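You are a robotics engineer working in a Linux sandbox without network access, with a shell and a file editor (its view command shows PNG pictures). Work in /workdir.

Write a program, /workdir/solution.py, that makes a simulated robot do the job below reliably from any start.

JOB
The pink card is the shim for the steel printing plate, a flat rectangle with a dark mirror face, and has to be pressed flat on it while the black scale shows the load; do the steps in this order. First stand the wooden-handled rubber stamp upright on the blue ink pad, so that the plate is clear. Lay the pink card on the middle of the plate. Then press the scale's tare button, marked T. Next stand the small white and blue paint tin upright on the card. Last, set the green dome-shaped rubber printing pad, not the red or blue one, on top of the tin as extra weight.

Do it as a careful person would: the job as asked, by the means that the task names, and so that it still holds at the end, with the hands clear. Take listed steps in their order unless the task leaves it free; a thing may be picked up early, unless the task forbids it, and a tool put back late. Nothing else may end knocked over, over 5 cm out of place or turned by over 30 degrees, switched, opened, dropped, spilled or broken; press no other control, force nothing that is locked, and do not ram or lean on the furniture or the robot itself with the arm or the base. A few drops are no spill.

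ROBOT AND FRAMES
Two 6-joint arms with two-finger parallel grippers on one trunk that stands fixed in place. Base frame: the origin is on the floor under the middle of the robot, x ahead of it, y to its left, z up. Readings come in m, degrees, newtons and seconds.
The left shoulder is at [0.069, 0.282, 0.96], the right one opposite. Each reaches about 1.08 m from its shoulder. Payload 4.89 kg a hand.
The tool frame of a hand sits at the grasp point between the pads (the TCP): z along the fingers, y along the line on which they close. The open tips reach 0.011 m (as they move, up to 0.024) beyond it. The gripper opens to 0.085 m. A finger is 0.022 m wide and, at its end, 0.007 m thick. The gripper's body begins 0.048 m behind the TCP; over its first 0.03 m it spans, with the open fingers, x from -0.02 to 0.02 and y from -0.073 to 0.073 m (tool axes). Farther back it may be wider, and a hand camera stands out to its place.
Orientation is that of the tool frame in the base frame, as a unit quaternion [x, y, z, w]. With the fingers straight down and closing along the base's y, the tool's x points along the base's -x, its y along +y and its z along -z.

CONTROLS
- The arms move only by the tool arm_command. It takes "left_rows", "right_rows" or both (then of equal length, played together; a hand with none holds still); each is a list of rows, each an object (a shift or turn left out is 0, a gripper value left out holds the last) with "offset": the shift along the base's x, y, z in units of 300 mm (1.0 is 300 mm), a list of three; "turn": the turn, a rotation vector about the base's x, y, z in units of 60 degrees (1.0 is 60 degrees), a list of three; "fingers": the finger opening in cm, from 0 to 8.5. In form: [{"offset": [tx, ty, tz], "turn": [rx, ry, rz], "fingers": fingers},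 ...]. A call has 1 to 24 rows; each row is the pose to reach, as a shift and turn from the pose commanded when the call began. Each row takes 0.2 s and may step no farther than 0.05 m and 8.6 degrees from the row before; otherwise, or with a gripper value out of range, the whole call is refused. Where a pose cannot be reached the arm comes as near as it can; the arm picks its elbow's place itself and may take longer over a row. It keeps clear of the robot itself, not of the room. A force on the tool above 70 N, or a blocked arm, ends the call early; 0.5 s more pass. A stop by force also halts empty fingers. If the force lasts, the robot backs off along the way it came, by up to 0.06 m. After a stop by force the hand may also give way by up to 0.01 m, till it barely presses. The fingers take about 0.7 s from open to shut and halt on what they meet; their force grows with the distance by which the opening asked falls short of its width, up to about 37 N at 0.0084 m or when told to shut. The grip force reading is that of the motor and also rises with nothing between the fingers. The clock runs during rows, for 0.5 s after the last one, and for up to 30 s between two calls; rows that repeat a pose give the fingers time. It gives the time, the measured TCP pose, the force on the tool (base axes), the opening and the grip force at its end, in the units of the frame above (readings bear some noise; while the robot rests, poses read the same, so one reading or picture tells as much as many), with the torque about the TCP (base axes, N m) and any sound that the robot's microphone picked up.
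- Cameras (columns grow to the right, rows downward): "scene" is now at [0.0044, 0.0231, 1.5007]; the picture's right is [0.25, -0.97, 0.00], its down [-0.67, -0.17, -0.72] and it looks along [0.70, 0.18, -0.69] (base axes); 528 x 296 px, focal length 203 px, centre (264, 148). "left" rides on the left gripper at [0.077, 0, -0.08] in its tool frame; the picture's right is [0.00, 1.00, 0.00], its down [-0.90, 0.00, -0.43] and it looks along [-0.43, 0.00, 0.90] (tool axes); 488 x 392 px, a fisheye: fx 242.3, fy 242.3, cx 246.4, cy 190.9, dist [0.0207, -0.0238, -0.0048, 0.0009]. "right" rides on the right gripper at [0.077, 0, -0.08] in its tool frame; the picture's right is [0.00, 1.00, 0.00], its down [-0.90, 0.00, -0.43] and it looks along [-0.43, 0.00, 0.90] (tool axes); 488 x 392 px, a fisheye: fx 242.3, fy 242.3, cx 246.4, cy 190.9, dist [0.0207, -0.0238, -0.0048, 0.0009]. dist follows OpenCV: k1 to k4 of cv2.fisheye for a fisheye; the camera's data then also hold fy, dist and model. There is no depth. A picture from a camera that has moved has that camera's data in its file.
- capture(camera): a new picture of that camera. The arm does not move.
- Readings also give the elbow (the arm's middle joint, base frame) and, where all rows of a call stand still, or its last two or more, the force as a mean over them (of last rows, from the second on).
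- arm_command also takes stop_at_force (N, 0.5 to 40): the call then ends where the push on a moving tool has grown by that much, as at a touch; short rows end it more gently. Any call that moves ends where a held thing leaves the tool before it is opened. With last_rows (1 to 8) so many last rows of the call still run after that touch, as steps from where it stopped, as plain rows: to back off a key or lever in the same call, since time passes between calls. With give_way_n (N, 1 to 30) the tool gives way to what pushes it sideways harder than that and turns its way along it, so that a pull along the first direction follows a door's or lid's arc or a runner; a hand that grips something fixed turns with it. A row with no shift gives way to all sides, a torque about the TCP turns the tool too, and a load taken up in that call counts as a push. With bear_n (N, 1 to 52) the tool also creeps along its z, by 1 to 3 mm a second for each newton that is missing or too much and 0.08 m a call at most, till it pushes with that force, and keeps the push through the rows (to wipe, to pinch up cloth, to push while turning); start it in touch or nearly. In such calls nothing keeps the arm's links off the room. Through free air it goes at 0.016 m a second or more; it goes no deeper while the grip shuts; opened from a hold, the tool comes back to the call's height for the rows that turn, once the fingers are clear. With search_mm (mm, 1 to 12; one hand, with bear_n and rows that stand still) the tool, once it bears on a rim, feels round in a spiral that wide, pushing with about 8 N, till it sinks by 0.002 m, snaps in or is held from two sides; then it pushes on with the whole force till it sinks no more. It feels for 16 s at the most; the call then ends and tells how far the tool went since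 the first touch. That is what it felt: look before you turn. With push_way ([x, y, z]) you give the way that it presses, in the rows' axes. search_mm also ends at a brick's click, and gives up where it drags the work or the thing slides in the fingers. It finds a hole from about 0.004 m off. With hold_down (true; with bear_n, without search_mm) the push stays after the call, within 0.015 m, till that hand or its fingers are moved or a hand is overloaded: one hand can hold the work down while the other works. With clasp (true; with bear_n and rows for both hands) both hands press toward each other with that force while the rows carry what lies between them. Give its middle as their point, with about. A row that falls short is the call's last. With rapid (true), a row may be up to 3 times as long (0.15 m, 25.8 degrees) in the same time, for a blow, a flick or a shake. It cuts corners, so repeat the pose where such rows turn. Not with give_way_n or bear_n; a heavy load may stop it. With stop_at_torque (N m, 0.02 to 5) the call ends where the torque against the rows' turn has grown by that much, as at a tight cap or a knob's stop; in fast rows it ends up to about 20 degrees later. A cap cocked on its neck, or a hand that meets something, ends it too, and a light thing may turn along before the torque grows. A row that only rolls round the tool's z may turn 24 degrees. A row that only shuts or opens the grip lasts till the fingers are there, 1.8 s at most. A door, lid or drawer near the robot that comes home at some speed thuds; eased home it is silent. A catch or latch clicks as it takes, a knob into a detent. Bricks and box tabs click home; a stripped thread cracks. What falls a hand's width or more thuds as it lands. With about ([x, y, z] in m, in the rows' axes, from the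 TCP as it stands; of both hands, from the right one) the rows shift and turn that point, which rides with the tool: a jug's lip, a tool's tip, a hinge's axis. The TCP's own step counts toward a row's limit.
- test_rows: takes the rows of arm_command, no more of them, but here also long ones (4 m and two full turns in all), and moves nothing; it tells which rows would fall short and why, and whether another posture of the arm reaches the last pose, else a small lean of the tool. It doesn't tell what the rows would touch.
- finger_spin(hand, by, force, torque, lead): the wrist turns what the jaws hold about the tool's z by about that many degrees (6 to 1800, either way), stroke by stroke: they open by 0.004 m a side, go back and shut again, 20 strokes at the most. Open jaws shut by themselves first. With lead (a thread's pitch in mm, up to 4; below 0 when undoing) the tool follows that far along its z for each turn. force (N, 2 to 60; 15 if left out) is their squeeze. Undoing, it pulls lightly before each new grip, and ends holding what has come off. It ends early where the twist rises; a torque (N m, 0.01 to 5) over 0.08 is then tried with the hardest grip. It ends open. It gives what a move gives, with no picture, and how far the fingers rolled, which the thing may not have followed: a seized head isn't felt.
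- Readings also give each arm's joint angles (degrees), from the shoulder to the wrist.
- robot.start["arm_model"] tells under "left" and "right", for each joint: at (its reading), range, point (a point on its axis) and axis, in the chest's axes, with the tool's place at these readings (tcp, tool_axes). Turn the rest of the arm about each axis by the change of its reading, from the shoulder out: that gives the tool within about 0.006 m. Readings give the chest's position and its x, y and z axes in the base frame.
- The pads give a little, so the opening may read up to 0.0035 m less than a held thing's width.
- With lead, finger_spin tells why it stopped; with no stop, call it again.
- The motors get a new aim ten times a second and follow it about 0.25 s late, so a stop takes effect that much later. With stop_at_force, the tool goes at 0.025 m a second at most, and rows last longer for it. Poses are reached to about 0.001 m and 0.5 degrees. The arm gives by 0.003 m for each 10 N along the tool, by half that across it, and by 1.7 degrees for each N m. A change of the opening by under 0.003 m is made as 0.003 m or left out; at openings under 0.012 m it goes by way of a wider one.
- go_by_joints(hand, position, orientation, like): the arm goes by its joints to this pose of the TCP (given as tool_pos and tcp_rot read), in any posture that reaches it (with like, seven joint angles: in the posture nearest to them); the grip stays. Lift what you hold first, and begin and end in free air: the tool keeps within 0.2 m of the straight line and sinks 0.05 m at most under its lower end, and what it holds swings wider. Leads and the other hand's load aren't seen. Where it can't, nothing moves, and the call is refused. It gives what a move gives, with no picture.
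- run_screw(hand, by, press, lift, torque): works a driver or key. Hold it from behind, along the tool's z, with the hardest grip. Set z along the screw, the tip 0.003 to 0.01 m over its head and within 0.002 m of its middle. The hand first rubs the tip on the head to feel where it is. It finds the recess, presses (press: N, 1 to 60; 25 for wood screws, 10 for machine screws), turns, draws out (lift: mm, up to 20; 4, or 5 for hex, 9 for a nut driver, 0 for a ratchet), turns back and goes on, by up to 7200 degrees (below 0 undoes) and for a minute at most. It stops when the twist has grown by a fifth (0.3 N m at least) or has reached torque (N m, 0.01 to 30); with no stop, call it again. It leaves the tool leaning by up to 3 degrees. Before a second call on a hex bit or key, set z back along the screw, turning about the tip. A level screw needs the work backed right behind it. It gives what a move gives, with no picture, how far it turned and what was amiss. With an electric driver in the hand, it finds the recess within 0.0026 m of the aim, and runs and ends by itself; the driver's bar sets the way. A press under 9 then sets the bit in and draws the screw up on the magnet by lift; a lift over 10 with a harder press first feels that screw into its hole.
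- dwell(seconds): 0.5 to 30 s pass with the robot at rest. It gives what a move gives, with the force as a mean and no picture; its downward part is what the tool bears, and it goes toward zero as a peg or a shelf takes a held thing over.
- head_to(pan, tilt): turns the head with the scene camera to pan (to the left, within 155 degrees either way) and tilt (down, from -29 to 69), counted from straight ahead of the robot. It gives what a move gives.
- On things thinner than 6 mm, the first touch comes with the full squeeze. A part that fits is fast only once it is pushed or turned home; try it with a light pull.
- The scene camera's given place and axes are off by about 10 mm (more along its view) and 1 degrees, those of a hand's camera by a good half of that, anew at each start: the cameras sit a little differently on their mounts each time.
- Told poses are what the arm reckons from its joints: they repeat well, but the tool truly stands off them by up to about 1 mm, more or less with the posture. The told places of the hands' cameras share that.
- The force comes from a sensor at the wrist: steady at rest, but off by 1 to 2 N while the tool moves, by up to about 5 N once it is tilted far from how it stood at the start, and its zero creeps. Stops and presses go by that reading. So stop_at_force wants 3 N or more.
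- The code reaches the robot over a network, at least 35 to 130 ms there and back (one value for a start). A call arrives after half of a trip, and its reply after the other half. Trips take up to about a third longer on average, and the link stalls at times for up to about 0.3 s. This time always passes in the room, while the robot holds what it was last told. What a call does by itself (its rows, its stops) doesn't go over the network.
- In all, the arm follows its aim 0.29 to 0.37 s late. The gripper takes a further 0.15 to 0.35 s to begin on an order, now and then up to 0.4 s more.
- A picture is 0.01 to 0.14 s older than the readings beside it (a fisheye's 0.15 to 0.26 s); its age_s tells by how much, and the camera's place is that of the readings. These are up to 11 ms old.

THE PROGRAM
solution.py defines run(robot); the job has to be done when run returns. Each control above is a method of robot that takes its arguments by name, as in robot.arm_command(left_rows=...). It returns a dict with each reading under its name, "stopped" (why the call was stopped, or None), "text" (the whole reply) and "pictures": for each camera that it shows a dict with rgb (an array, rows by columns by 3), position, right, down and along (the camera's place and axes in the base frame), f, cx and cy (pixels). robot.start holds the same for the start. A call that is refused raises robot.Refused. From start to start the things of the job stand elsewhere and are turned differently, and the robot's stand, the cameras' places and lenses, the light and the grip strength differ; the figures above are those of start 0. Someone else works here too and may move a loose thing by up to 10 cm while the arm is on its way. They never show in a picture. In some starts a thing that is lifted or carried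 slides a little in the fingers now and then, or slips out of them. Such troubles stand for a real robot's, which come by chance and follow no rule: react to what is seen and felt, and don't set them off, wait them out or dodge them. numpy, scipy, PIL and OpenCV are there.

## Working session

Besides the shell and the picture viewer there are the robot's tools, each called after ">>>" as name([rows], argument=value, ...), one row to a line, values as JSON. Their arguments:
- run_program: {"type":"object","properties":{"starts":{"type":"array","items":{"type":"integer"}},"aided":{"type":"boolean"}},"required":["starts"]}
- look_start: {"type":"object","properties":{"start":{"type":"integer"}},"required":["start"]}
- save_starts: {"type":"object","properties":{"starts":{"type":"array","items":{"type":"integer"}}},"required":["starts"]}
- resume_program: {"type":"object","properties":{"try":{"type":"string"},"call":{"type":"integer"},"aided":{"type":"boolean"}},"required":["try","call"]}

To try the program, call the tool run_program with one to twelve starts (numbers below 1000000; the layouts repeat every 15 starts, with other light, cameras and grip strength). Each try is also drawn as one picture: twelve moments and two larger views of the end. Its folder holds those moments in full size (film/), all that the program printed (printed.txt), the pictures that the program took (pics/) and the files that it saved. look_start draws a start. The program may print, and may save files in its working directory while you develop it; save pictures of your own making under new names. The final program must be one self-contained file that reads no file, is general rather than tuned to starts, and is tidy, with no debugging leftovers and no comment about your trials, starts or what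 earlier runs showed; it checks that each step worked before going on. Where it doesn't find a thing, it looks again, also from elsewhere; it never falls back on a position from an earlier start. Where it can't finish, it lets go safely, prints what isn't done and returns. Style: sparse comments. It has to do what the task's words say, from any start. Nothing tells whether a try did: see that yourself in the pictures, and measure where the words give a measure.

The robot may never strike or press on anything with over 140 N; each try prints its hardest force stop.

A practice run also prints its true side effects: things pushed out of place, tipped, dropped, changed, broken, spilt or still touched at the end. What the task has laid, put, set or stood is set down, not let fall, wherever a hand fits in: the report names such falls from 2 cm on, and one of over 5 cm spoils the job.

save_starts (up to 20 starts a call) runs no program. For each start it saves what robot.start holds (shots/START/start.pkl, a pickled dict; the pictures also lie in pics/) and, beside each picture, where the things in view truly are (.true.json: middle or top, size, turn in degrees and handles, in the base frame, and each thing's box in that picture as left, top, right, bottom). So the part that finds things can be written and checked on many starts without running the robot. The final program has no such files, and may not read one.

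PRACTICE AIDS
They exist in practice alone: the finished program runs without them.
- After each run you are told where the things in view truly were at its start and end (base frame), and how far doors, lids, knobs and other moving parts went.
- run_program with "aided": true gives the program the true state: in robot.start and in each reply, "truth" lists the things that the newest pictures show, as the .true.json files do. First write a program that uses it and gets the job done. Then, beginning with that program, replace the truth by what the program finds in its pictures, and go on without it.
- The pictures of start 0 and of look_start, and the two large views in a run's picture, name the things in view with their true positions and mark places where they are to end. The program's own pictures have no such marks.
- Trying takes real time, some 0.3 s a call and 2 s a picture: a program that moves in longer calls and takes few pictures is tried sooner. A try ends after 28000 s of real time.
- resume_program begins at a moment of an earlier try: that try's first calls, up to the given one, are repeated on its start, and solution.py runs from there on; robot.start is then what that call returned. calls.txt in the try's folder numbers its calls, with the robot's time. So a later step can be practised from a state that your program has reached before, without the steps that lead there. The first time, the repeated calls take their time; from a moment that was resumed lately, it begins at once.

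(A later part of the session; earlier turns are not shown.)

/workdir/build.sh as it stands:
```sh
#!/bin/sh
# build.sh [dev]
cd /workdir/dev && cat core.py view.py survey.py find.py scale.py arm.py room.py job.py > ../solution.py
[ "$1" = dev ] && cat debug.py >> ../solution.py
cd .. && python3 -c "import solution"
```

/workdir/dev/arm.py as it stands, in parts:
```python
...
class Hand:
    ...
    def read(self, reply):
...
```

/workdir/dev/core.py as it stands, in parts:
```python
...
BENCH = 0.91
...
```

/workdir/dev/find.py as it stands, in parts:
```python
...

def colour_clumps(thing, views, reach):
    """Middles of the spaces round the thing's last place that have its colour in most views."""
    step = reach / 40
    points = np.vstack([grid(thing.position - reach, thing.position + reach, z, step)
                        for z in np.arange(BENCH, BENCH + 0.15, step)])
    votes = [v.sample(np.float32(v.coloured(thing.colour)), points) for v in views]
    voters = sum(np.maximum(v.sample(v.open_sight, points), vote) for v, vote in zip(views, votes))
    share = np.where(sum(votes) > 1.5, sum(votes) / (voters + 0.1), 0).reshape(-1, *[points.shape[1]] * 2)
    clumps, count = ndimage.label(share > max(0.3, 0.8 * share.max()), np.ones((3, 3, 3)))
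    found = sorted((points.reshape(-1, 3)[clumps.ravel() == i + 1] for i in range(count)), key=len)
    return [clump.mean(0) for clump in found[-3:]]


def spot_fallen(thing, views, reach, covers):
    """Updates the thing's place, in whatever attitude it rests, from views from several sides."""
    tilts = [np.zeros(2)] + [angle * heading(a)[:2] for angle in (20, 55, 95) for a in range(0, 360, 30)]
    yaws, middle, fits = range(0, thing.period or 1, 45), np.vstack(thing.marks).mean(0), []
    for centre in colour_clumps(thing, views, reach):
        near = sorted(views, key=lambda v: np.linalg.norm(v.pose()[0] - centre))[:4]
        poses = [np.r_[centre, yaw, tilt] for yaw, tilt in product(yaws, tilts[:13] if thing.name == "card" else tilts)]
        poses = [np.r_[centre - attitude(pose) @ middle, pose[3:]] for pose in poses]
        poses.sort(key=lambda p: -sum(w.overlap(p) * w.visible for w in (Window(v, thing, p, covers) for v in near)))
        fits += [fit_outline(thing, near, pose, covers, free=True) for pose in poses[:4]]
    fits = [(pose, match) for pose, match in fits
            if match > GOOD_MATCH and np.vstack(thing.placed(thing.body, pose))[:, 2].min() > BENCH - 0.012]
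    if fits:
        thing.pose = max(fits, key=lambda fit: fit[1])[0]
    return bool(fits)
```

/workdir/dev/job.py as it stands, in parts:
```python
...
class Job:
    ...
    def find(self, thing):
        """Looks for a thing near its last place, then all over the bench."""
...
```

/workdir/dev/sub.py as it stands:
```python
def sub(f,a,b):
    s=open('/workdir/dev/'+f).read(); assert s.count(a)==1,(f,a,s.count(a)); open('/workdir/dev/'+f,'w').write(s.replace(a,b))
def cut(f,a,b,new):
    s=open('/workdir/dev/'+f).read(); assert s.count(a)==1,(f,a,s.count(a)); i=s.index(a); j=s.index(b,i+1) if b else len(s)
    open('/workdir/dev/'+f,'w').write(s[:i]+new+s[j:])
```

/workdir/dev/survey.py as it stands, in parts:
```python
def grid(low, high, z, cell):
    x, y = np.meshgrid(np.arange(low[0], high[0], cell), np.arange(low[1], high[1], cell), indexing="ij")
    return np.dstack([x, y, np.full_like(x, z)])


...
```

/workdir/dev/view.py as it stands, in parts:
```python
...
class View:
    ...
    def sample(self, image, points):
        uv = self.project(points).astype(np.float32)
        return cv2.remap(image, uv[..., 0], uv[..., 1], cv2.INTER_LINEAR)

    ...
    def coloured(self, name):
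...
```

```bash
cd /workdir && sed -n 1,290p dev/job.py
```

```text
# height of the TCP over the foot, width there, and the opening that clears it
HOLDS = {"stamp": (0.062, 0.0326, 0.065), "tin": (0.045, 0.074, 0.085), "green pad": (0.031, 0.053, 0.085)}
# x, distance out from the middle of the work, yaw outwards, lean and number of pictures
STATIONS = ((0.55, 0.36, 30, 35, 2), (0.62, 0.33, 62, 0, 2), (0.52, 0.2, 0, 0, 1), (0.6, 0.07, -75, 0, 2))
HOVER = 0.07
CARD_LENGTH = 0.127
OVERHANG = 0.042


def card_grip(hand, far_end, yaw, slope, dip, opening):
    """TCP pose with the card's near end on the lower finger while the card rises from `far_end` by `slope`."""
    rotation = pointing_ahead(yaw, dip, SIDES[hand.side])
    near_end = far_end - CARD_LENGTH * (np.cos(np.radians(slope)) * heading(yaw) - np.sin(np.radians(slope)) * UP)
    return near_end + rotation.apply([0, -SIDES[hand.side] * opening / 2, -0.002]), rotation


def must(stopped):
    if stopped:
        raise Setback(stopped)


def off_centre(thing, support):
    """How far a thing is from resting on the middle of its support; a degree of turn counts as a millimetre."""
    turned = abs(wrap(thing.yaw - support.yaw, 180)) if thing.name == "card" else 0.0
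    return max(np.linalg.norm(thing.position - support.top), 0.001 * turned, 0.01 * np.linalg.norm(thing.tilt))


class Job:
    def __init__(self, robot):
        self.hands = [Hand(robot, side) for side in SIDES]
        self.hand = self.room = self.felt_mapped = None
        self.middle = np.clip(np.mean([hand.position[1] for hand in self.hands]), 0.0, 0.2)
        self.things = [make() for make in (make_scale, make_felt, make_card, make_stamp, make_tin, make_dome)]
        self.scale, self.felt, self.card, self.stamp, self.tin, self.dome = self.things
        self.done, self.placings = set(), Counter()

    # --- moving about

    def travel(self, hand, position, rotation, opening=None):
        """Takes a hand to a pose, clear of everything, once the other hand is out of the way."""
        if hand is not self.hand:
            for other in self.hands:
                if other is not hand:
                    self.park(other)
            self.hand = hand
        if opening is not None and abs(opening - hand.opening) > 0.003:
            hand.grip(opening)
        self.go(hand, position, rotation)

    def go(self, hand, position, rotation):
        path = self.room.route(hand, position, rotation) if self.room else [(position, rotation)]
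        if path is None:
            raise Setback(f"no clear way for the {hand.side} hand")
        step = 0.025 if hand.load else 0.04
        if self.room and path[0][0][2] > hand.position[2] + 0.01:
            must(hand.move(*path.pop(0), step=step))
        must(hand.follow(path, step=step))
        if path[-1][0][2] > position[2] + 0.004:
            must(hand.move(position, rotation, **({"step": 0.005, "stop_at_force": 8} if hand.load else {})))

    def park(self, hand):
        s = SIDES[hand.side]
        position = np.array([0.42, 0.62 * s, 1.17])
        if np.linalg.norm(hand.position - position) > 0.02:
            self.go(hand, position, pointing_down(20 * s))

    def release(self, hand, fallen=False):
        opening = HOLDS.get(hand.thing.name, (0, 0, 0.035))[2]
        hand.leave(fallen)
        hand.grip(opening)
        hand.move(hand.position + HOVER * UP, step=0.02)

    def let_go(self):
        """Sets down whatever is still held, on a bare spot if it can, and lifts the hand off."""
        hand = self.hand
        with suppress(Setback):
            if hand and hand.thing:
                (self.lay if hand.thing is self.card else self.put)(hand, self.room.free_spot(hand.thing))
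        with suppress(Setback):
            if hand and hand.thing:
                hand.touch_down(hand.position - (np.vstack(hand.in_room(hand.load))[:, 2].min() - BENCH) * UP, 4)
                self.release(hand, fallen=True)
        if hand and hand.position[2] < BENCH + 0.11:
            hand.move(at_height(hand.position, BENCH + 0.13), step=0.02)

    # --- looking

    def survey(self, shift=0.0):
        """Looks over the whole bench with both hands, and maps it; gives the views."""
        views, clouds = [], []
        for hand in self.hands:
            s, sets = SIDES[hand.side], []
            for x, y, yaw, lean, count in STATIONS:
                rotation, aside = pointing_down(s * yaw, lean), heading(s * (yaw - np.copysign(90, yaw)))
                places = [x - shift, self.middle + s * (y + shift), 1.17] + np.outer(0.045 * np.arange(count), aside)
                while posture(hand.side, places, np.array([rotation.as_matrix()] * count))[1].max() > 0.785:
                    places += [-0.005, 0.005 * s, 0]
                sets.append([])
                for place in places:
                    self.travel(hand, place, rotation, 0.085)
                    sets[-1].append(hand.look())
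            if not hand.mount.any() and not calibrate([pictures[0] for pictures in sets], BENCH):
                hand.mount[:] = 0
                raise Setback(f"the {hand.side} camera's pictures do not agree")
            views += sum(sets, [])
            clouds += [stereo(*pair) for pair in sets if len(pair) == 2]
        self.room = Room(views, self.things)
        if self.scale.position is None and spot(self.stamp, views, PLATE_TOP, self.room.on_bench, []):
            spot_scale(self.scale, views, self.stamp.position)
        for thing in self.things:
            if thing not in self.done:
                self.see(thing, views, reach=np.inf)
        self.room.furnish(views, np.vstack(clouds))
        self.felt_mapped = self.felt.position
        return views

    def covers(self, thing):
        later = self.things[self.things.index(thing) + 1:]
        return [part for other in later if other.position is not None for part in other.placed(other.body)]

    def see(self, thing, views, reach=0.15):
        """Updates a thing's place from the views; tells whether they show it."""
        if thing is self.scale:
            thing.seen = thing.position is not None and spot_scale(thing, views, thing.position)
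        elif thing.tilt.any():
            thing.seen = fit_outline(thing, views, thing.pose, self.covers(thing), expected=True)[1] > GOOD_MATCH
        else:
            under = [t for t in self.things[:self.things.index(thing)] if t is not self.stamp]
            ground = np.maximum(self.room.heights(under), BENCH)
            last = BENCH * UP if thing.position is None else thing.position

            def allowed(pose):
                near = np.linalg.norm(pose[:2] - last[:2]) < reach
                return near and self.room.on_bench(pose) and abs(ground[self.room.index(pose)] - pose[2]) < 0.001

            levels = sorted(np.unique(ground), key=lambda z: abs(z - last[2]))
            thing.seen = any(spot(thing, views, float(z), allowed, self.covers(thing)) for z in levels)
        return thing.seen

    def see_fallen(self, thing, views, reach):
        """Like `see`, for a thing that may rest in any attitude."""
        if thing.colour is None or not spot_fallen(thing, views, reach, self.covers(thing)):
            thing.tilt = np.zeros(2)
            self.see(thing, views, reach)
        elif np.linalg.norm(thing.tilt) < (3 if thing is self.card else 9):
            pose, thing.tilt = thing.pose, np.zeros(2)
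            if not self.see(thing, views):
                thing.pose, thing.seen = pose, True
        else:
            thing.seen = True
        thing.fallen = thing.fallen and not thing.seen
        return thing.seen

    def views_of(self, thing):
        """Views of a thing's last place: from where the hand is, if that is near, and from three more sides."""
        lean, yaw = (a.ravel() for a in np.meshgrid((0, 20, 40), np.arange(-180, 180, 30)))
        rotations, awkward = pointing_down(yaw, lean), np.abs(lean - 20 * thing.fallen) / 20
        target = at_height(thing.position, min(thing.top[2], BENCH + 0.04) if thing.fallen else thing.top[2])
        positions = target - 0.16 * rotations.apply(UP)
        if np.linalg.norm(self.hand.position - thing.position) < 0.2:
            yield self.hand.look()
        for _ in range(3):
            costs = [self.room.ease(hand, positions, rotations, 0.085, rise=0) + awkward + 2 * (hand is not self.hand)
                     for hand in self.hands]
            for h, best in cheapest(costs):
                with suppress(Setback):
                    self.travel(self.hands[h], positions[best], rotations[best], 0.085)
                    awkward += 4 * (np.abs(wrap(yaw - yaw[best])) < 80)
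                    break
            yield self.hand.look()

    def find(self, thing):
        """Looks for a thing near its last place, then all over the bench."""
        views = []
        for view in self.views_of(thing):
            views.append(view)
            if not thing.fallen and not thing.tilt.any() and self.see(thing, [view]):
                return
        if self.see_fallen(thing, views, 0.18):
            return
        self.done.discard(thing)
        for shift in (0.0, 0.08):
            views = self.survey(shift)
            if thing.seen or self.see_fallen(thing, views, 0.45):
                return
        raise Unfinished(f"the {thing.name} is not to be seen")

    def confirm(self, thing, hand, within):
        """Looks again at a thing that the hand is about to meet; tells whether it shows."""
        position, yaw = thing.position, thing.yaw
        if self.see(thing, [hand.look()]):
            turned = abs(wrap(thing.yaw - yaw, 180)) if thing is self.card else 0
            if np.linalg.norm(thing.position - position) > within or turned > 500 * within:
                raise Setback(f"the {thing.name} has moved")
        return thing.seen

    def expect(self, thing, hand, within):
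        if not self.confirm(thing, hand, within):
            raise Setback(f"the {thing.name} is not where it was")

    def judge(self, thing, support):
        """Counts a thing that was just seen as done if it rests on the middle of its support."""
        self.placings[thing] += 1
        if off_centre(thing, support) < 0.003 + 0.002 * self.placings[thing]:
            self.done.add(thing)

    def holds(self, thing, support):
        return thing in self.done and off_centre(thing, support) < 0.015

    # --- stamp, tin and pad

    def choose_hold(self, thing, support):
        """The hand and its pose for taking a thing so that it can be stood upright on the support."""
        height, width, opening = HOLDS[thing.name]
        lean, yaw = np.meshgrid((0, 12, -12, 24, -24, 42, -42, 54, -54), np.arange(-180, 180, 15), indexing="ij")
        yaw = yaw + bearing(thing.tilt)
        rotations = thing.tipping * pointing_down(yaw, lean)
        axes, aligned = rotations.as_matrix(), thing.period and support.period
        positions = np.tile(thing.placed([height * UP])[0], (len(axes), 1))
        tips = 0.011 * np.abs(axes[:, 2, 0]) + width / 2 * np.abs(axes[:, 2, 1]) - tip_reach(width) * axes[:, 2, 2]
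        positions[:, 2] = np.maximum(positions[:, 2], np.vstack(thing.placed(thing.body))[:, 2].min() + tips + 0.003)
        awkward = np.where((np.abs(axes[:, 2, 1]) < 0.1) & (axes[:, 2, 2] < -0.55), 4 * (1 + axes[:, 2, 2]), np.inf)
        upright, costs = pointing_down(yaw + (support.yaw - thing.yaw if aligned else 0), lean), []
        for hand in self.hands:
            here = (self.room.ease(hand, positions, rotations, opening, [thing]) + awkward).reshape(yaw.shape)
            there = self.room.ease(hand, support.top + height * UP, upright, opening, [thing]).reshape(yaw.shape)
            there = np.minimum(there, np.roll(there, 12, 1)) if aligned else there.min(1, keepdims=True)
            costs.append((here + there + np.abs(lean) / 15).ravel() + 0.3 * (hand is not self.hand))
        for h, best in cheapest(costs, 12):
            with suppress(Setback):
                self.travel(self.hands[h], positions[best] + HOVER * UP, rotations[best], opening)
                return self.hands[h], positions[best] - thing.position, rotations[best]
        raise Setback(f"no room to take the {thing.name}")

    def pick(self, thing, support):
        width = HOLDS[thing.name][1]
        self.done.discard(thing)
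        hand, offset, rotation = self.choose_hold(thing, support)
        self.expect(thing, hand, 0.012)
        pose = thing.pose
        must(hand.move(pose[:3] + offset + 0.05 * UP, rotation))
        blocked = hand.move(pose[:3] + offset, rotation, step=0.005, stop_at_force=5)
        self.confirm(thing, hand, 0.009)
        thing.pose = pose
        if not blocked:
            hand.grip(width - 0.012)
        if blocked or abs(hand.opening - width) > 0.007:
            hand.take(thing)
            self.release(hand, fallen=True)
            raise Setback(f"the fingers did not close on the {thing.name}")
        hand.take(thing)
        return hand

    def over(self, hand, support):
        """Brings the held thing upright over the middle of a support; gives the TCP's place for setting it down."""
        thing = hand.thing
        turns = support.yaw - thing.yaw + np.array([0, 180]) if thing.period and support.period else range(-180, 180, 15)
        rotations = Rot.from_rotvec(np.outer(turns, UP), degrees=True) * thing.tipping.inv() * hand.rotation
        positions = support.top - rotations.apply(hand.foot)
        costs = self.room.ease(hand, positions, rotations, HOLDS[thing.name][2], [thing])
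        for best, in cheapest(costs + np.abs(wrap(np.array(turns))) / 90, 3):
            if self.room.route(hand, positions[best] + CARRY * UP, rotations[best]):
                self.travel(hand, positions[best] + CARRY * UP, rotations[best])
                return positions[best]
        raise Setback(f"no room to set the {thing.name} down")

    def put(self, hand, support):
        place = self.over(hand, support)
        for _ in range(3 if support.colour else 0):
            pose, above = support.pose, hand.position
            if not self.see(support, [hand.look()]):
                self.travel(hand, above - 0.065 * unit(hand.rotation.apply([1, 0, 0]) * [1, 1, 0]), hand.rotation)
                if not self.see(support, [hand.look()]):
                    raise Setback(f"the {support.name} is not where it was")
                self.travel(hand, above, hand.rotation)
            if np.linalg.norm(support.position - pose[:3]) < 0.008:
                support.pose = pose
                break
            if support is not self.felt:
                support.fallen, support.seen = True, False
                raise Setback(f"the {support.name} has moved")
            place = self.over(hand, support)
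        if not hand.touch_down(place, 4.5):
            raise Setback(f"nothing bears the {hand.thing.name}")
        self.release(hand)

    def set_aside(self, thing):
        spot = self.room.free_spot(thing)
```

```bash
cd /workdir && sed -n 290,530p dev/job.py; cat dev/debug.py dev/load.py show.sh; cat /tmp/t.py
```

```text
        spot = self.room.free_spot(thing)
        self.put(self.pick(thing, spot), spot)
        thing.fallen = True

    def stand(self, thing, support):
        if thing.tilt.any():
            return self.set_aside(thing)
        if thing is self.stamp and not self.placings[thing]:
            self.find(support)
        self.put(self.pick(thing, support), support)
        self.find(thing)
        self.judge(thing, support)

    # --- card

    def edge_places(self):
        """Where the card would jut over the front edge for one of the hands to pinch it."""
        ahead = -np.degrees(np.arctan(self.room.slope))
        for hand, y in product(self.hands, np.arange(0.03, 0.181, 0.03)):
            s = SIDES[hand.side]
            yaw, crossing = ahead - 20 * s, np.array([self.room.offset - s * y * self.room.slope, -s * y, BENCH])
            position = crossing + (CARD_LENGTH / 2 - OVERHANG) * heading(yaw)
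            if self.can_pinch(hand, position, yaw):
                yield position, yaw

    def can_pinch(self, hand, position, yaw):
        near_end, s = position - CARD_LENGTH / 2 * heading(yaw), SIDES[hand.side]
        if not (-0.051 < self.room.inward(near_end) < -0.031 and 0.0 < -s * near_end[1] < 0.19 and 8 < -s * yaw < 32):
            return False
        far_end = position + CARD_LENGTH / 2 * heading(yaw)
        places, rotations = zip(*[card_grip(hand, far_end, yaw, slope, 20, 0.01) for slope in (0, 20)])
        return np.isfinite(self.room.ease(hand, np.array(places), Rot.concatenate(rotations), 0.03, [self.card])).all()

    def slide_paths(self, places, height):
        """Positions and turns of the card along the clearest ways to the places."""
        card, room = self.card, self.room
        space = room.space(room.relief(0, [card]) < places[0][0][2] + 0.004)
        outline = shell((-0.0635, 0.0635), (-0.038, 0.038), (0, 0))[:, :2] @ [1, 1j]
        t, paths = np.linspace(0, 1, 25), []
        detours = [0, *(r * np.exp(1j * a) for r in (0.04, 0.09) for a in np.arange(8) * np.pi / 4)]
        for (position, yaw), detour, turning in product(places, detours, ((0, 0.85), (0, 0.4), (0.45, 0.85))):
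            start, end = card.position[:2] @ [1, 1j], position[:2] @ [1, 1j]
            track = np.interp(t, [0, 0.5, 1], [start, (start + end) / 2 + detour, end])
            turns = np.interp(t, turning, [0, wrap(yaw - card.yaw, 180)])
            swept = track[:, None] + np.exp(1j * np.radians(card.yaw + turns))[:, None] * outline
            gaps = space[room.index(np.stack([swept.real, swept.imag], -1))].min(1)
            positions = np.c_[track.real, track.imag, np.full(len(t), height)]
            if room.inward(positions[12]) > room.inward(position) - 0.002 or not detour:
                cost = np.abs(np.diff(track)).sum() + 0.001 * abs(turns[-1]) + 60 * np.maximum(0.02 - gaps, 0).mean()
                paths.append((cost, positions, turns))
        return [path[1:] for path in sorted(paths, key=lambda path: path[0])[:6]]

    def slide(self, places):
        """Draws the card along under the open fingertips."""
        card = self.card
        height = card.placed([box((-0.048, 0.048), (-0.011, 0.011), (0.0015,))])[0][:, 2].max() + tip_reach(0.085)
        for positions, turns in self.slide_paths(places, height) if places else ():
            ways = [(hand, pointing_down(card.yaw + side + turns)) for hand in self.hands for side in (90, -90)]
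            costs = [self.room.ease(hand, positions + 0.02 * UP, rotations, 0.085, [card]).mean()
                     + 1e3 * (np.ptp(posture(hand.side, positions, rotations.as_matrix())[2]) > 250)
                     + 0.3 * (hand is not self.hand) for hand, rotations in ways]
            if min(costs) < 1e3:
                break
        else:
            raise Setback("no room to slide the card")
        hand, rotations = ways[np.argmin(costs)]
        self.travel(hand, positions[0] + 0.09 * UP, rotations[0], 0.085)
        self.expect(card, hand, 0.012)
        must(hand.move(at_height(card.position, height + 0.015), step=0.01, stop_at_force=5))
        self.expect(card, hand, 0.005)
        positions = positions + np.outer(np.linspace(1, 0, len(turns)), (card.position - positions[0]) * [1, 1, 0])
        card.seen, card.fallen = False, card.tilt.any() or card.position[2] > places[0][0][2] + 0.004
        hand.touch_down(positions[0], 3, beyond=0.005)
        if abs(hand.position[2] - height) > 0.006 and not card.fallen:
            card.fallen = True
            raise Setback("the fingertips are not on the card")
        path = list(zip(positions, rotations))
        stride = 1 if np.linalg.norm(positions[-1] - positions[0]) > 0.03 or abs(turns[-1]) > 15 else 6
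        path = [(at_height(p, hand.position[2]), r) for p, r in path[:1] * 4 + path[stride::stride]]
        stopped = hand.follow(path, step=0.006 if card.fallen else 0.012, turn=5.0, bear_n=9)
        card.pose = np.r_[hand.position[:2], places[0][0][2], card.yaw + turns[-1], 0, 0]
        hand.move(hand.position + 0.1 * UP, step=0.02)
        must(stopped)

    def pinch(self, hand):
        """Takes the jutting end of the card by its faces and lifts it about its far end."""
        card = self.card

        def grip(slope, dip, opening):
            yaw = wrap(card.yaw, 180)
            return card_grip(hand, card.position + CARD_LENGTH / 2 * heading(yaw), yaw, slope, dip, opening)

        back = -heading(wrap(card.yaw, 180))
        position, rotation = grip(0, 50, 0.01)
        self.travel(hand, position + 0.02 * back + 0.09 * UP, rotation, 0.03)
        self.expect(card, hand, 0.006)
        position, rotation = grip(0, 20, 0.01)
        must(hand.follow([(position + 0.045 * back + 0.06 * UP, rotation), (position + 0.045 * back, rotation)]))
        card.seen = False
        if hand.move(position, rotation, step=0.005, stop_at_force=5):
            hand.move(position + 0.045 * back, rotation, step=0.01)
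            raise Setback("the fingers met something at the card")
        hand.grip(0.013)
        must(hand.follow([grip(slope, 20, 0.013) for slope in np.arange(2, 21, 2)]))
        hand.grip(0.0)
        if hand.opening < 0.001:
            hand.grip(0.03)
            raise Setback("the fingers did not close on the card")
        middle = hand.in_room([(0.002 + CARD_LENGTH / 2) * UP])[0]
        card.pose = np.r_[middle, bearing(-back), 20 * np.cross(UP, -back)[:2]]
        hand.take(card)

    def lay(self, hand, support):
        """Stands the card's far end on the support, lowers its near end on one finger and draws that out."""
        dip = 50

        def grip(slope, opening):
            yaw = wrap(support.yaw, 180)
            return card_grip(hand, support.top + (CARD_LENGTH / 2 - 0.007) * heading(yaw), yaw, slope, dip, opening)

        for _ in range(3):
            position, rotation = grip(dip, 0.0015)
            self.travel(hand, position + 0.025 * UP, rotation)
            if support is self.scale:
                spot_scale(support, [hand.look()], support.position)
            if np.linalg.norm(grip(dip, 0.0015)[0] - position) < 0.005:
                break
        hand.move(position + 0.001 * UP, step=0.002, stop_at_force=3)
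        hand.leave()
        slopes = np.linspace(dip, 11, 16)
        openings = np.interp(slopes, (30, dip), (0.034, 0.013))
        hand.follow([grip(dip, 0.013)])
        hand.grip(0.013)
        hand.command([grip(*step) for step in zip(slopes, openings)], openings)
        self.card.pose = np.r_[support.top, support.yaw, 0, 0]
        hand.move(hand.position - 0.028 * heading(wrap(support.yaw, 180)), step=0.003)
        hand.move(hand.position + 0.09 * UP, step=0.02)

    def lay_card(self):
        """Takes the card one stage nearer to the middle of the plate."""
        card, plate = self.card, self.scale
        self.done -= {card, plate}
        if np.linalg.norm(self.felt.position - self.felt_mapped) > 0.02:
            self.survey()
        flat = not card.tilt.any()
        if flat and card.position[2] > PLATE_TOP - 0.001:
            self.slide([(plate.position, plate.yaw)])
        elif able := [h for h in self.hands if flat and self.can_pinch(h, card.position, wrap(card.yaw, 180))]:
            self.pinch(able[0])
            self.lay(able[0], plate)
        else:
            self.slide(list(self.edge_places()))
        self.find(card)
        if card.position[2] > PLATE_TOP - 0.001:
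            self.find(plate)
            self.judge(card, plate)

    # --- tare

    def tare(self):
        scale = self.scale
        rotations = pointing_down(scale.yaw + np.arange(-180, 180, 30))
        button = scale.placed([TARE])[0] + tip_reach(0) * UP
        costs = [self.room.ease(hand, button, rotations, 0, [scale]) + 0.5 * (hand is not self.hand)
                 for hand in self.hands]
        if not cheapest(costs):
            raise Setback("no room to press the tare button")
        h, best = cheapest(costs)[0]
        hand = self.hands[h]
        self.travel(hand, button + HOVER * UP, rotations[best], 0.0)
        self.expect(scale, hand, 0.004)
        for force in (4, 8):
            hand.touch_down(button, force, beyond=0.006)
            clicked = hand.clicked
            hand.move(button + HOVER * UP, step=0.02)
            zero = shows_zero(scale, hand.look())
            if zero or (clicked and (zero is None or force > 4)):
                return self.done.add(scale)
        raise Setback("the scale does not show zero")

    # --- the whole job

    def steps(self):
        """The steps that do not hold yet: name, action, and the things that must not be on the scale for it."""
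        stamp, card, tin, dome = self.stamp, self.card, self.tin, self.dome
        steps = [(self.holds(stamp, self.felt), "standing the stamp on the ink pad",
                  lambda: self.stand(stamp, self.felt), []),
                 (self.holds(card, self.scale), "laying the card on the plate", self.lay_card, [dome, tin]),
                 (self.scale in self.done, "taring the scale", self.tare, [dome, tin]),
                 (self.holds(tin, card), "standing the tin on the card", lambda: self.stand(tin, card), [dome]),
                 (self.holds(dome, tin), "setting the green pad on the tin", lambda: self.stand(dome, tin), [])]
        return [step[1:] for step in steps if not step[0]]

    def advance(self, attempt):
        """Does the next thing that is needed; tells whether the job is complete."""
        if any(thing.position is None for thing in self.things):
            if attempt > 2:
                raise Unfinished("not to be seen: " + ", ".join(t.name for t in self.things if t.position is None))
            self.survey(0.04 * attempt)
        elif lost := [thing for thing in self.things if not thing.seen]:
            self.find(lost[-1])
        elif steps := self.steps():
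            _, action, later = steps[0]
            if in_the_way := [thing for thing in later if thing.position[2] > BENCH + 0.001]:
                self.set_aside(in_the_way[0])
            else:
                action()
        else:
            self.find(self.stamp)
            return not self.steps()
        return False

    def work(self):
        for attempt in range(60):
            try:
                if self.advance(attempt):
                    return
            except Setback as why:
                print(why)
                self.let_go()
        raise Unfinished("too many setbacks")


def run(robot):
    job = Job(robot)
    try:
        job.work()
    except (Unfinished, robot.Refused) as why:
        print(f"{why}; not done: " + ", ".join(name for name, _, _ in job.steps()))
        job.let_go()
    for hand in job.hands:
        with suppress(Setback):
            job.park(hand)


# ---------------- development logging (not part of the final file)
import pickle, time, traceback
_LOG, _STATE = [], {"truth": {}, "n": 0, "t": 0}
_NAMES = {"stamp": "rubber stamp", "ink pad": "stamp pad", "card": "delivery card", "tin": "small enamel tin",
          "green pad": "spare printing pad", "scale": "steel printing plate"}
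np.set_printoptions(precision=4, suppress=True, linewidth=200)
_OUT = open("log.txt", "w")
def _say(*a):
    print("%3d %5.1f" % (_STATE["n"], _STATE["t"]), *a, file=_OUT, flush=True)
class _Robot:
    def __init__(s, robot):
        s._r, s.start, s.Refused = robot, robot.start, robot.Refused
    def __getattr__(s, name):
        def call(**kw):
            r = getattr(s._r, name)(**kw)
            _STATE["n"] += 1; _STATE["t"] = r.get("clock", _STATE["t"])
            if name == "capture":
                _STATE["truth"] = {t["name"]: t for t in r.get("truth", [])}
            elif name == "arm_command":
                side = "left" if "left_rows" in kw else "right"
                extra = [l for l in r["text"].split("\n") if "sound" in l or "heard" in l]
                _say("  cmd", side, len(kw[side + "_rows"]), {k: v for k, v in kw.items() if "rows" not in k}, r[side + "_tool_pos"], "F", r[side + "_ft_force"], "T", r[side + "_ft_torque"],
                     "op", r[side + "_opening"], r[side + "_finger_force"], "STOP " + r["stopped"] if r["stopped"] else "", *extra)
            return r
        return call
_look = Hand.look
def _look2(self):
    v = _look(self)
    _LOG.append(dict(n=_STATE["n"], side=self.side, picture=v.picture, mount=self.mount, cast=self.cast, gripper=v.gripper, truth=_STATE["truth"],
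                     position=self.position, quat=self.rotation.as_quat(), opening=self.opening, load=self.thing and self.thing.name))
    _say("  look", self.side, len(_LOG) - 1)
    t = self.thing and _STATE["truth"].get(_NAMES[self.thing.name])
    if t: _say("HELD", self.thing.name, "true-TCP", (np.array(t["centre"]) - self.position).round(3), "tilt", t.get("tilt"))
    return v
Hand.look = _look2
_see = Job.see
def _see2(self, thing, views, *a, _f=_see, **k):
    t0 = time.process_time(); ok = _f(self, thing, views, *a, **k)
    t = _STATE["truth"].get(_NAMES[thing.name]) if len(views) == 1 else next((l["truth"][_NAMES[thing.name]] for l in _LOG[::-1] if _NAMES[thing.name] in l["truth"]), None)
    err = ""
    if t and thing.position is not None:
        c = np.array(t.get("centre", t.get("top")))
        err = "err %s %.1f true %s tilt %s" % (((thing.placed([(np.vstack(thing.body)[:,2].max())/2*UP])[0] - c)[:2] * 1000).round(1), wrap(thing.yaw - t["yaw"] + 90 * (thing.name == "scale"), 180) if thing.period or thing.name == "scale" else 0, c, t.get("tilt"))
    _say("SEE" if _f is _see else "SEE_FALLEN", thing.name, ok, thing.position, round(float(thing.yaw), 1), thing.tilt.round() if thing.tilt.any() else "", err, "%.1fs" % (time.process_time() - t0))
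    return ok
Job.see = _see2
_sf = Job.see_fallen
Job.see_fallen = lambda *a, **k: _see2(*a, _f=_sf, **k)
def _trace(name):
    inner = getattr(Job, name)
    def outer(self, *a, **k):
        _say(name.upper(), *[getattr(x, "name", getattr(x, "side", "")) for x in a])
        try:
            return inner(self, *a, **k)
        except (Setback, Unfinished) as e:
            _say("RAISED in", name, repr(e)); raise
    setattr(Job, name, outer)
for _n in ("survey", "find", "pick", "put", "slide", "pinch", "lay", "tare", "let_go", "stand", "lay_card", "set_aside"):
    if hasattr(Job, _n): _trace(_n)
_init = Job.__init__
def _init2(self, robot):
    _init(self, robot); _STATE["job"] = self
Job.__init__ = _init2
_run = run
def run(robot):
    t0 = time.time()
    try:
        _run(_Robot(robot))
    finally:
        job = _STATE["job"]
        room = job.room and dict(tall=job.room.tall, low=job.room.low, slope=job.room.slope, offset=job.room.offset)
        pickle.dump(dict(looks=_LOG, room=room), open("log.pkl", "wb"))
        print("calls %d, looks %d, clock %.0f, real %.0f" % (_STATE["n"], len(_LOG), _STATE["t"], time.time() - t0))
import sys,glob,pickle,time,os
exec(''.join(open('/workdir/dev/'+f+'.py').read() for f in ('core','view','survey','find','scale','arm','room','job') if os.path.exists('/workdir/dev/'+f+'.py')))
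np.set_printoptions(precision=4,suppress=True,linewidth=200)
def mkview(pic,mount,op=0.085):
    A=np.array([pic[k] for k in('right','down','along')]).T
    C=np.array([[0,1,0],[-0.9033,0,-0.4289],[-0.4289,0,0.9033]]).T
    R=A@C.T; p=pic['position']-R@[0.0766,0,-0.08]
    return View(pic,mount,[g@R.T+p for g in gripper_parts(op)])
def load(d):
    log=pickle.load(open(d+'/log.pkl','rb')); V={}
    cf=d+'/mounts.pkl'; M=pickle.load(open(cf,'rb')) if os.path.exists(cf) else {}
    for side in('left','right'):
        mount=M.get(side,np.zeros(6)); V[side]=[mkview(r['pictures'][side],mount) for t,c,r in log if c==side]
        if side not in M: calibrate(V[side][:4],0.91); M[side]=mount
    pickle.dump(M,open(cf,'wb'))
    return V,{t['name']:t for _,_,r in log for t in r['truth']}
def looks(d):
    if not d.startswith('runs'): d=sorted(glob.glob('/workdir/runs/*_start'+d))[-1]
    L=pickle.load(open(d+'/log.pkl','rb'))
    C={}
    for l in L['looks']: l['view']=View(l['picture'],l['mount'],C.setdefault(l['side'],colour_cast(l['picture']['rgb'])),l['gripper'])
    return L['looks'],L['room']
def crop(v,p,r=0.06,n=130,col=None,parts=None):
    c=v.project(p); s=max(np.linalg.norm(v.project(p+d)-c) for d in np.eye(3)*r); s=int(min(s,300)); c=np.clip(c,-200,700).astype(int)
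    cut=lambda im: cv2.resize(cv2.copyMakeBorder(im,600,600,600,600,0)[600+c[1]-s:600+c[1]+s,600+c[0]-s:600+c[0]+s],(n,n),interpolation=cv2.INTER_LINEAR)
    im=cut(np.ascontiguousarray(v.rgb[:,:,::-1]))
    if col:
        d=v.draw(parts) if parts else v.open_sight*0
        im=np.vstack([im,cut(np.dstack([(1-v.open_sight)*160,d*255,v.coloured(col)*255]).astype(np.uint8))])
    return im
def sheet(ims,cols,out='/workdir/v/a.png'):
    ims=list(ims)+[ims[0]*0]*(-len(ims)%cols)
    cv2.imwrite(out,np.vstack([np.hstack(ims[i:i+cols]) for i in range(0,len(ims),cols)]))

NAMES={"stamp": "rubber stamp", "ink pad": "stamp pad", "card": "delivery card", "tin": "small enamel tin","green pad": "spare printing pad", "scale": "steel printing plate"}
class Fake:
    start={s+k:v for s in('left','right') for k,v in(('_tool_pos',[0.42,0.62*SIDES[s],1.17]),('_tcp_rot',pointing_down(20*SIDES[s]).as_quat()),('_opening',0.085),('_ft_force',[0,0,0]))}|dict(stopped=None,text='')
def state(d,n):
    """job as it truly stood at call n, room as the run mapped it"""
    L,R=looks(d); job=Job(Fake); room=Room.__new__(Room); room.things=job.things; room.slope,room.offset=R['slope'],R['offset']
    room.cells=grid(room.LOW,room.HIGH,BENCH,room.CELL); inw=room.inward(room.cells)
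    room.bare=np.float32(np.select([inw<-0.004,inw>room.DEPTH],[0.7,2.0],BENCH)); room.tall,room.low=R['tall'],R['low']; job.room=room
    for l in L:
        if l['n']>n: break
        for t in job.things:
            tr=l['truth'].get(NAMES[t.name])
            if tr:
                t.position=at_height(tr.get('centre',tr.get('top')),tr['foot_top_z'][0] if 'foot_top_z' in tr else BENCH); t.yaw=tr['yaw']
                if t.name=='scale': t.position[2]=PLATE_TOP; t.yaw-=90
        last=l
    job.hand=h=job.hands[last['side']=='right']; h.position,h.rotation,h.opening,h.mount=last['position'],Rot.from_quat(last['quat']),last['opening'],last['mount']
    return job,L
def mapim(job,z=2):
    H=job.room.relief(0)-BENCH
    im=cv2.applyColorMap((np.clip(H/0.3,0,1)**0.7*255).astype(np.uint8),cv2.COLORMAP_TURBO); im[H<-0.02]=0
    return cv2.resize(im[60:280,50:470],None,fx=z,fy=z,interpolation=0)[::-1,::-1]
#!/bin/sh
# show.sh START [from] [to] : compact log of the latest run of that start
d=$(ls -d /workdir/runs/*_start$1 | tail -1)
awk -v a=${2:-0} -v b=${3:-9999} '$1>=a && $1<=b' $d/log.txt | grep -v '  look ' | sed 's/stop_at_force/saf/; s/ T \[[^]]*\]//; s/, /,/g; s/  */ /g' | cut -c1-${W:-170}
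exec(open('/workdir/dev/load.py').read())
job,L=state('68',186)
for name,ns in (('green pad',(186,193,195,198)),('green pad',(225,237,240)),('tin',(186,193,195,198)),('tin',(225,237,240))):
    th=[t for t in job.things if t.name==name][0]; V=[l for l in L if l['n'] in ns]; tr=V[-1]['truth'][NAMES[name]]
    th.position=np.array(tr['centre'])+[0.03,0.02,0]; th.tilt=np.zeros(2); t0=time.time()
    ok=spot_fallen(th,[l['view'] for l in V],0.18,[])
    print(name,ok,th.placed([np.vstack(th.body)[:,2].max()/2*UP])[0],th.tilt,np.linalg.norm(th.tilt),tr['centre'],tr['tilt'],time.time()-t0)
job,L=state('86',94); l=[l for l in L if l['n']==94][0]; print(job.see(job.card,[l['view']]),job.card.pose)
```

```bash
cd /workdir && cat dev/sub.py && python3 - <<'E'
exec(open('dev/sub.py').read())
cut('dev/find.py','def colour_clumps','def spot_fallen','''def colour_clumps(thing, views, reach):
    """Middles of the spaces round the thing's last place that have its colour in most views."""
    step = reach / 40
    space = np.array([grid(thing.position - reach, thing.position + reach, z, step)
                      for z in np.arange(BENCH, BENCH + 0.15, step)])
    points = np.vstack(space)
    votes = [v.sample(np.float32(v.coloured(thing.colour)), points) for v in views]
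    voters = sum(np.maximum(v.sample(v.open_sight, points), vote) for v, vote in zip(views, votes))
    share = np.where(sum(votes) > 1.5, sum(votes) / (voters + 0.1), 0).reshape(space.shape[:3])
    clumps, count = ndimage.label(share > max(0.3, 0.8 * share.max()), np.ones((3, 3, 3)))
    return [clump.mean(0) for clump in sorted((space[clumps == i + 1] for i in range(count)), key=len)[-3:]]


''')
E
grep -n "def colour_clumps" -A 16 dev/find.py | head -30; python3 /tmp/t.py
```

```text
def sub(f,a,b):
    s=open('/workdir/dev/'+f).read(); assert s.count(a)==1,(f,a,s.count(a)); open('/workdir/dev/'+f,'w').write(s.replace(a,b))
def cut(f,a,b,new):
    s=open('/workdir/dev/'+f).read(); assert s.count(a)==1,(f,a,s.count(a)); i=s.index(a); j=s.index(b,i+1) if b else len(s)
    open('/workdir/dev/'+f,'w').write(s[:i]+new+s[j:])
189:def colour_clumps(thing, views, reach):
190-    """Middles of the spaces round the thing's last place that have its colour in most views."""
191-    step = reach / 40
192-    points = np.vstack([grid(thing.position - reach, thing.position + reach, z, step)
193-                        for z in np.arange(BENCH, BENCH + 0.15, step)])
194-    votes = [v.sample(np.float32(v.coloured(thing.colour)), points) for v in views]
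195-    voters = sum(np.maximum(v.sample(v.open_sight, points), vote) for v, vote in zip(views, votes))
196-    share = np.where(sum(votes) > 1.5, sum(votes) / (voters + 0.1), 0).reshape(-1, *[points.shape[1]] * 2)
197-    clumps, count = ndimage.label(share > max(0.3, 0.8 * share.max()), np.ones((3, 3, 3)))
198-    found = sorted((points.reshape(-1, 3)[clumps.ravel() == i + 1] for i in range(count)), key=len)
199-    return [clump.mean(0) for clump in found[-3:]]
200-
201-
202-def spot_fallen(thing, views, reach, covers):
203-    """Updates the thing's place, in whatever attitude it rests, from views from several sides."""
204-    tilts = [np.zeros(2)] + [angle * heading(a)[:2] for angle in (20, 55, 95) for a in range(0, 360, 30)]
205-    yaws, middle, fits = range(0, thing.period or 1, 45), np.vstack(thing.marks).mean(0), []Traceback (most recent call last):
  File "<stdin>", line 2, in <module>
  File "<string>", line 4, in cut
FileNotFoundError: [Errno 2] No such file or directory: '/workdir/dev/dev/find.py'
Traceback (most recent call last):
  File "/tmp/t.py", line 6, in <module>
    ok=spot_fallen(th,[l['view'] for l in V],0.18,[])
  File "<string>", line 492, in spot_fallen
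  File "<string>", line 482, in colour_clumps
ValueError: cannot reshape array of size 220320 into shape (80,80)
```

```bash
cd /workdir && python3 - <<'E'
exec(open('dev/sub.py').read())
cut('find.py','def colour_clumps','def spot_fallen','''def colour_clumps(thing, views, reach):
    """Middles of the spaces round the thing's last place that have its colour in most views."""
    step = reach / 40
    space = np.array([grid(thing.position - reach, thing.position + reach, z, step)
                      for z in np.arange(BENCH, BENCH + 0.15, step)])
    points = np.vstack(space)
    votes = [v.sample(np.float32(v.coloured(thing.colour)), points) for v in views]
    voters = sum(np.maximum(v.sample(v.open_sight, points), vote) for v, vote in zip(views, votes))
    share = np.where(sum(votes) > 1.5, sum(votes) / (voters + 0.1), 0).reshape(space.shape[:3])
    clumps, count = ndimage.label(share > max(0.3, 0.8 * share.max()), np.ones((3, 3, 3)))
    return [clump.mean(0) for clump in sorted((space[clumps == i + 1] for i in range(count)), key=len)[-3:]]


''')
E
python3 /tmp/t.py
```

```text
green pad True [ 0.7242 -0.0378  0.9522] [11.5342 26.0808] 28.517445838779956 [0.723, -0.038, 0.954] 27 5.186009168624878
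green pad True [ 0.7264 -0.0288  0.9525] [ 8.3026 21.5573] 23.10089528246647 [0.726, -0.031, 0.954] 29 5.417171001434326
tin True [ 0.6468 -0.0857  0.9502] [16.5773  2.8284] 16.816881096047158 [0.647, -0.087, 0.956] 18 3.1422646045684814
tin True [ 0.6452 -0.0865  0.9508] [15.7114  5.5294] 16.655999151625178 [0.647, -0.087, 0.956] 18 2.5092227458953857
True [  0.3837  -0.1911   0.91   160.0108   0.       0.    ]
```

```bash
cd /workdir && ./build.sh dev
```

```text
(no output)
```

>>> run_program(starts=[85,68], aided=true)

```text
start 85: the program ran to its end; ended at 355 s after 196 calls; force stops 0; side effects: none; picture: runs/012_start85/film.png
truly, at the start (base frame, m): rubber stamp middle [0.65, 0.111, 0.977], turned 90.0 degrees; stamp pad top [0.724, -0.292, 0.924], turned 1.0 degrees; delivery card middle [0.479, -0.264, 0.911], turned -9.0 degrees; steel printing plate middle [0.65, 0.111, 0.933], turned 90.0 degrees; ink scale tare button middle [0.542, 0.056, 0.929], slid to -0.0 (shut 0.0, open 0.002); small enamel tin middle [0.647, 0.391, 0.946], turned -3.0 degrees; spare printing pad middle [0.453, 0.243, 0.938], turned -2.0 degrees; ink scale middle [0.628, 0.111, 0.919], turned -90.0 degrees; red ink cap middle [0.828, 0.31, 1.033], turned -82.0 degrees; blue ink cap middle [0.828, 0.42, 1.033], turned -90.0 degrees; thinner cap middle [0.838, 0.2, 1.033], turned -96.0 degrees
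truly, at the end (base frame, m): rubber stamp middle [0.722, -0.292, 0.963], turned 3.0 degrees; stamp pad top [0.724, -0.292, 0.924], turned 1.0 degrees; delivery card middle [0.654, 0.11, 0.939], turned 0.0 degrees; steel printing plate middle [0.65, 0.111, 0.933], turned 90.0 degrees; ink scale tare button middle [0.542, 0.056, 0.929], slid to -0.0 (shut 0.0, open 0.002); small enamel tin middle [0.654, 0.112, 0.976], turned -3.0 degrees; spare printing pad middle [0.654, 0.113, 1.04], turned -7.0 degrees; printed orange-grip toothbrush middle [0.578, -0.469, 0.923], turned -178.0 degrees; printed pink-grip toothbrush middle [0.578, -0.429, 0.923], turned 180.0 degrees; steel curing tray middle [0.578, -0.429, 0.918], turned 90.0 degrees; printed green-grip toothbrush middle [0.578, -0.389, 0.923], turned 178.0 degrees; microfibre cloth middle [0.629, -0.861, 0.913], its own corners [[0.494, -0.723, 0.913], [0.49, -0.987, 0.913], [0.757, -0.994, 0.913], [0.76, -0.731, 0.914]], 100% lying open; white mixing cup middle [0.77, 0.73, 0.95], turned 90.0 degrees; solvent spray trigger middle [0.858, -0.543, 1.135], turned to -0.0 degrees (shut 0.0, open 20.0)
truly, parts that move: ink scale tare button slides from 0 (shut) to 2 (open) mm: -0 at the start, -0 to 1.5 on the way, -0 at the end; solvent spray trigger turns from 0 (shut) to 20 (open) degrees: -0 at the start, -0 to -0 on the way, -0 at the end; middle ink bench cupboard door turns from 0 (shut) to 94 (open) degrees: 0 at the start, 0 to 0 on the way, 0 at the end; top ink bench drawer slides from 0 (shut) to 475 (open) mm: 0 at the start, 0 to 0 on the way, 0 at the end; glass cleaner trigger turns from 0 (shut) to 20 (open) degrees: -0 at the start, -0 to -0 on the way, -0 at the end
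the fingers did not close on the card
calls 196, looks 43, clock 355, real 935

start 68: the program ran to its end; ended at 333 s after 185 calls; force stops 0; side effects: pressed on ink shelf with the arm or base; picture: runs/012_start68/film.png
truly, at the start (base frame, m): rubber stamp middle [0.623, 0.03, 0.977], turned 90.0 degrees; stamp pad top [0.799, -0.409, 0.924], turned 17.0 degrees; delivery card middle [0.538, -0.185, 0.911], turned 98.0 degrees; steel printing plate middle [0.623, 0.03, 0.933], turned 90.0 degrees; ink scale tare button middle [0.515, -0.025, 0.929], slid to -0.0 (shut 0.0, open 0.002); small enamel tin middle [0.825, 0.398, 0.946], turned 99.0 degrees; spare printing pad middle [0.546, 0.399, 0.938], turned -25.0 degrees; thinner cap middle [0.738, 0.25, 1.033], turned -96.0 degrees; red ink cap middle [0.728, 0.36, 1.033], turned -82.0 degrees; thinner bottle middle [0.738, 0.25, 0.974], turned -96.0 degrees; red ink bottle middle [0.728, 0.36, 0.974], turned -82.0 degrees; blue ink cap middle [0.728, 0.47, 1.033], turned -90.0 degrees; stirring stick middle [0.768, 0.13, 0.988], turned 90.0 degrees; blue ink bottle middle [0.728, 0.47, 0.974], turned -90.0 degrees; stick pot middle [0.768, 0.11, 0.947], turned 90.0 degrees; ink scale middle [0.601, 0.03, 0.919], turned -90.0 degrees
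truly, at the end (base frame, m): rubber stamp middle [0.799, -0.406, 0.963], turned 17.0 degrees; stamp pad top [0.799, -0.409, 0.924], turned 17.0 degrees; delivery card middle [0.628, 0.029, 0.939], turned -180.0 degrees; steel printing plate middle [0.623, 0.03, 0.933], turned 90.0 degrees; ink scale tare button middle [0.515, -0.025, 0.929], slid to -0.0 (shut 0.0, open 0.002); small enamel tin middle [0.629, 0.031, 0.976], turned 88.0 degrees; spare printing pad middle [0.628, 0.03, 1.04], turned -25.0 degrees; solvent spray trigger middle [0.758, -0.493, 1.135], turned to -0.0 degrees (shut 0.0, open 20.0); solvent spray middle [0.758, -0.53, 1.045], turned -90.0 degrees; ink pad middle [0.788, -0.374, 0.918], turned 17.0 degrees; glass cleaner middle [0.778, -0.68, 1.045], turned -90.0 degrees; printed green-grip toothbrush middle [0.551, -0.47, 0.923], turned 178.0 degrees; blue ink cap middle [0.728, 0.47, 1.033], turned -90.0 degrees; printed pink-grip toothbrush middle [0.551, -0.51, 0.923], turned 180.0 degrees; white mixing cup middle [0.67, 0.78, 0.95], turned 90.0 degrees; steel curing tray middle [0.551, -0.51, 0.918], turned 90.0 degrees
truly, parts that move: ink scale tare button slides from 0 (shut) to 2 (open) mm: -0 at the start, -0 to 1.4 on the way, -0 at the end; glass cleaner trigger turns from 0 (shut) to 20 (open) degrees: -0 at the start, -0 to -0 on the way, -0 at the end; solvent spray trigger turns from 0 (shut) to 20 (open) degrees: -0 at the start, -0 to -0 on the way, -0 at the end; top ink bench drawer slides from 0 (shut) to 475 (open) mm: 0 at the start, 0 to 0 on the way, 0 at the end
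calls 185, looks 41, clock 333, real 893
```

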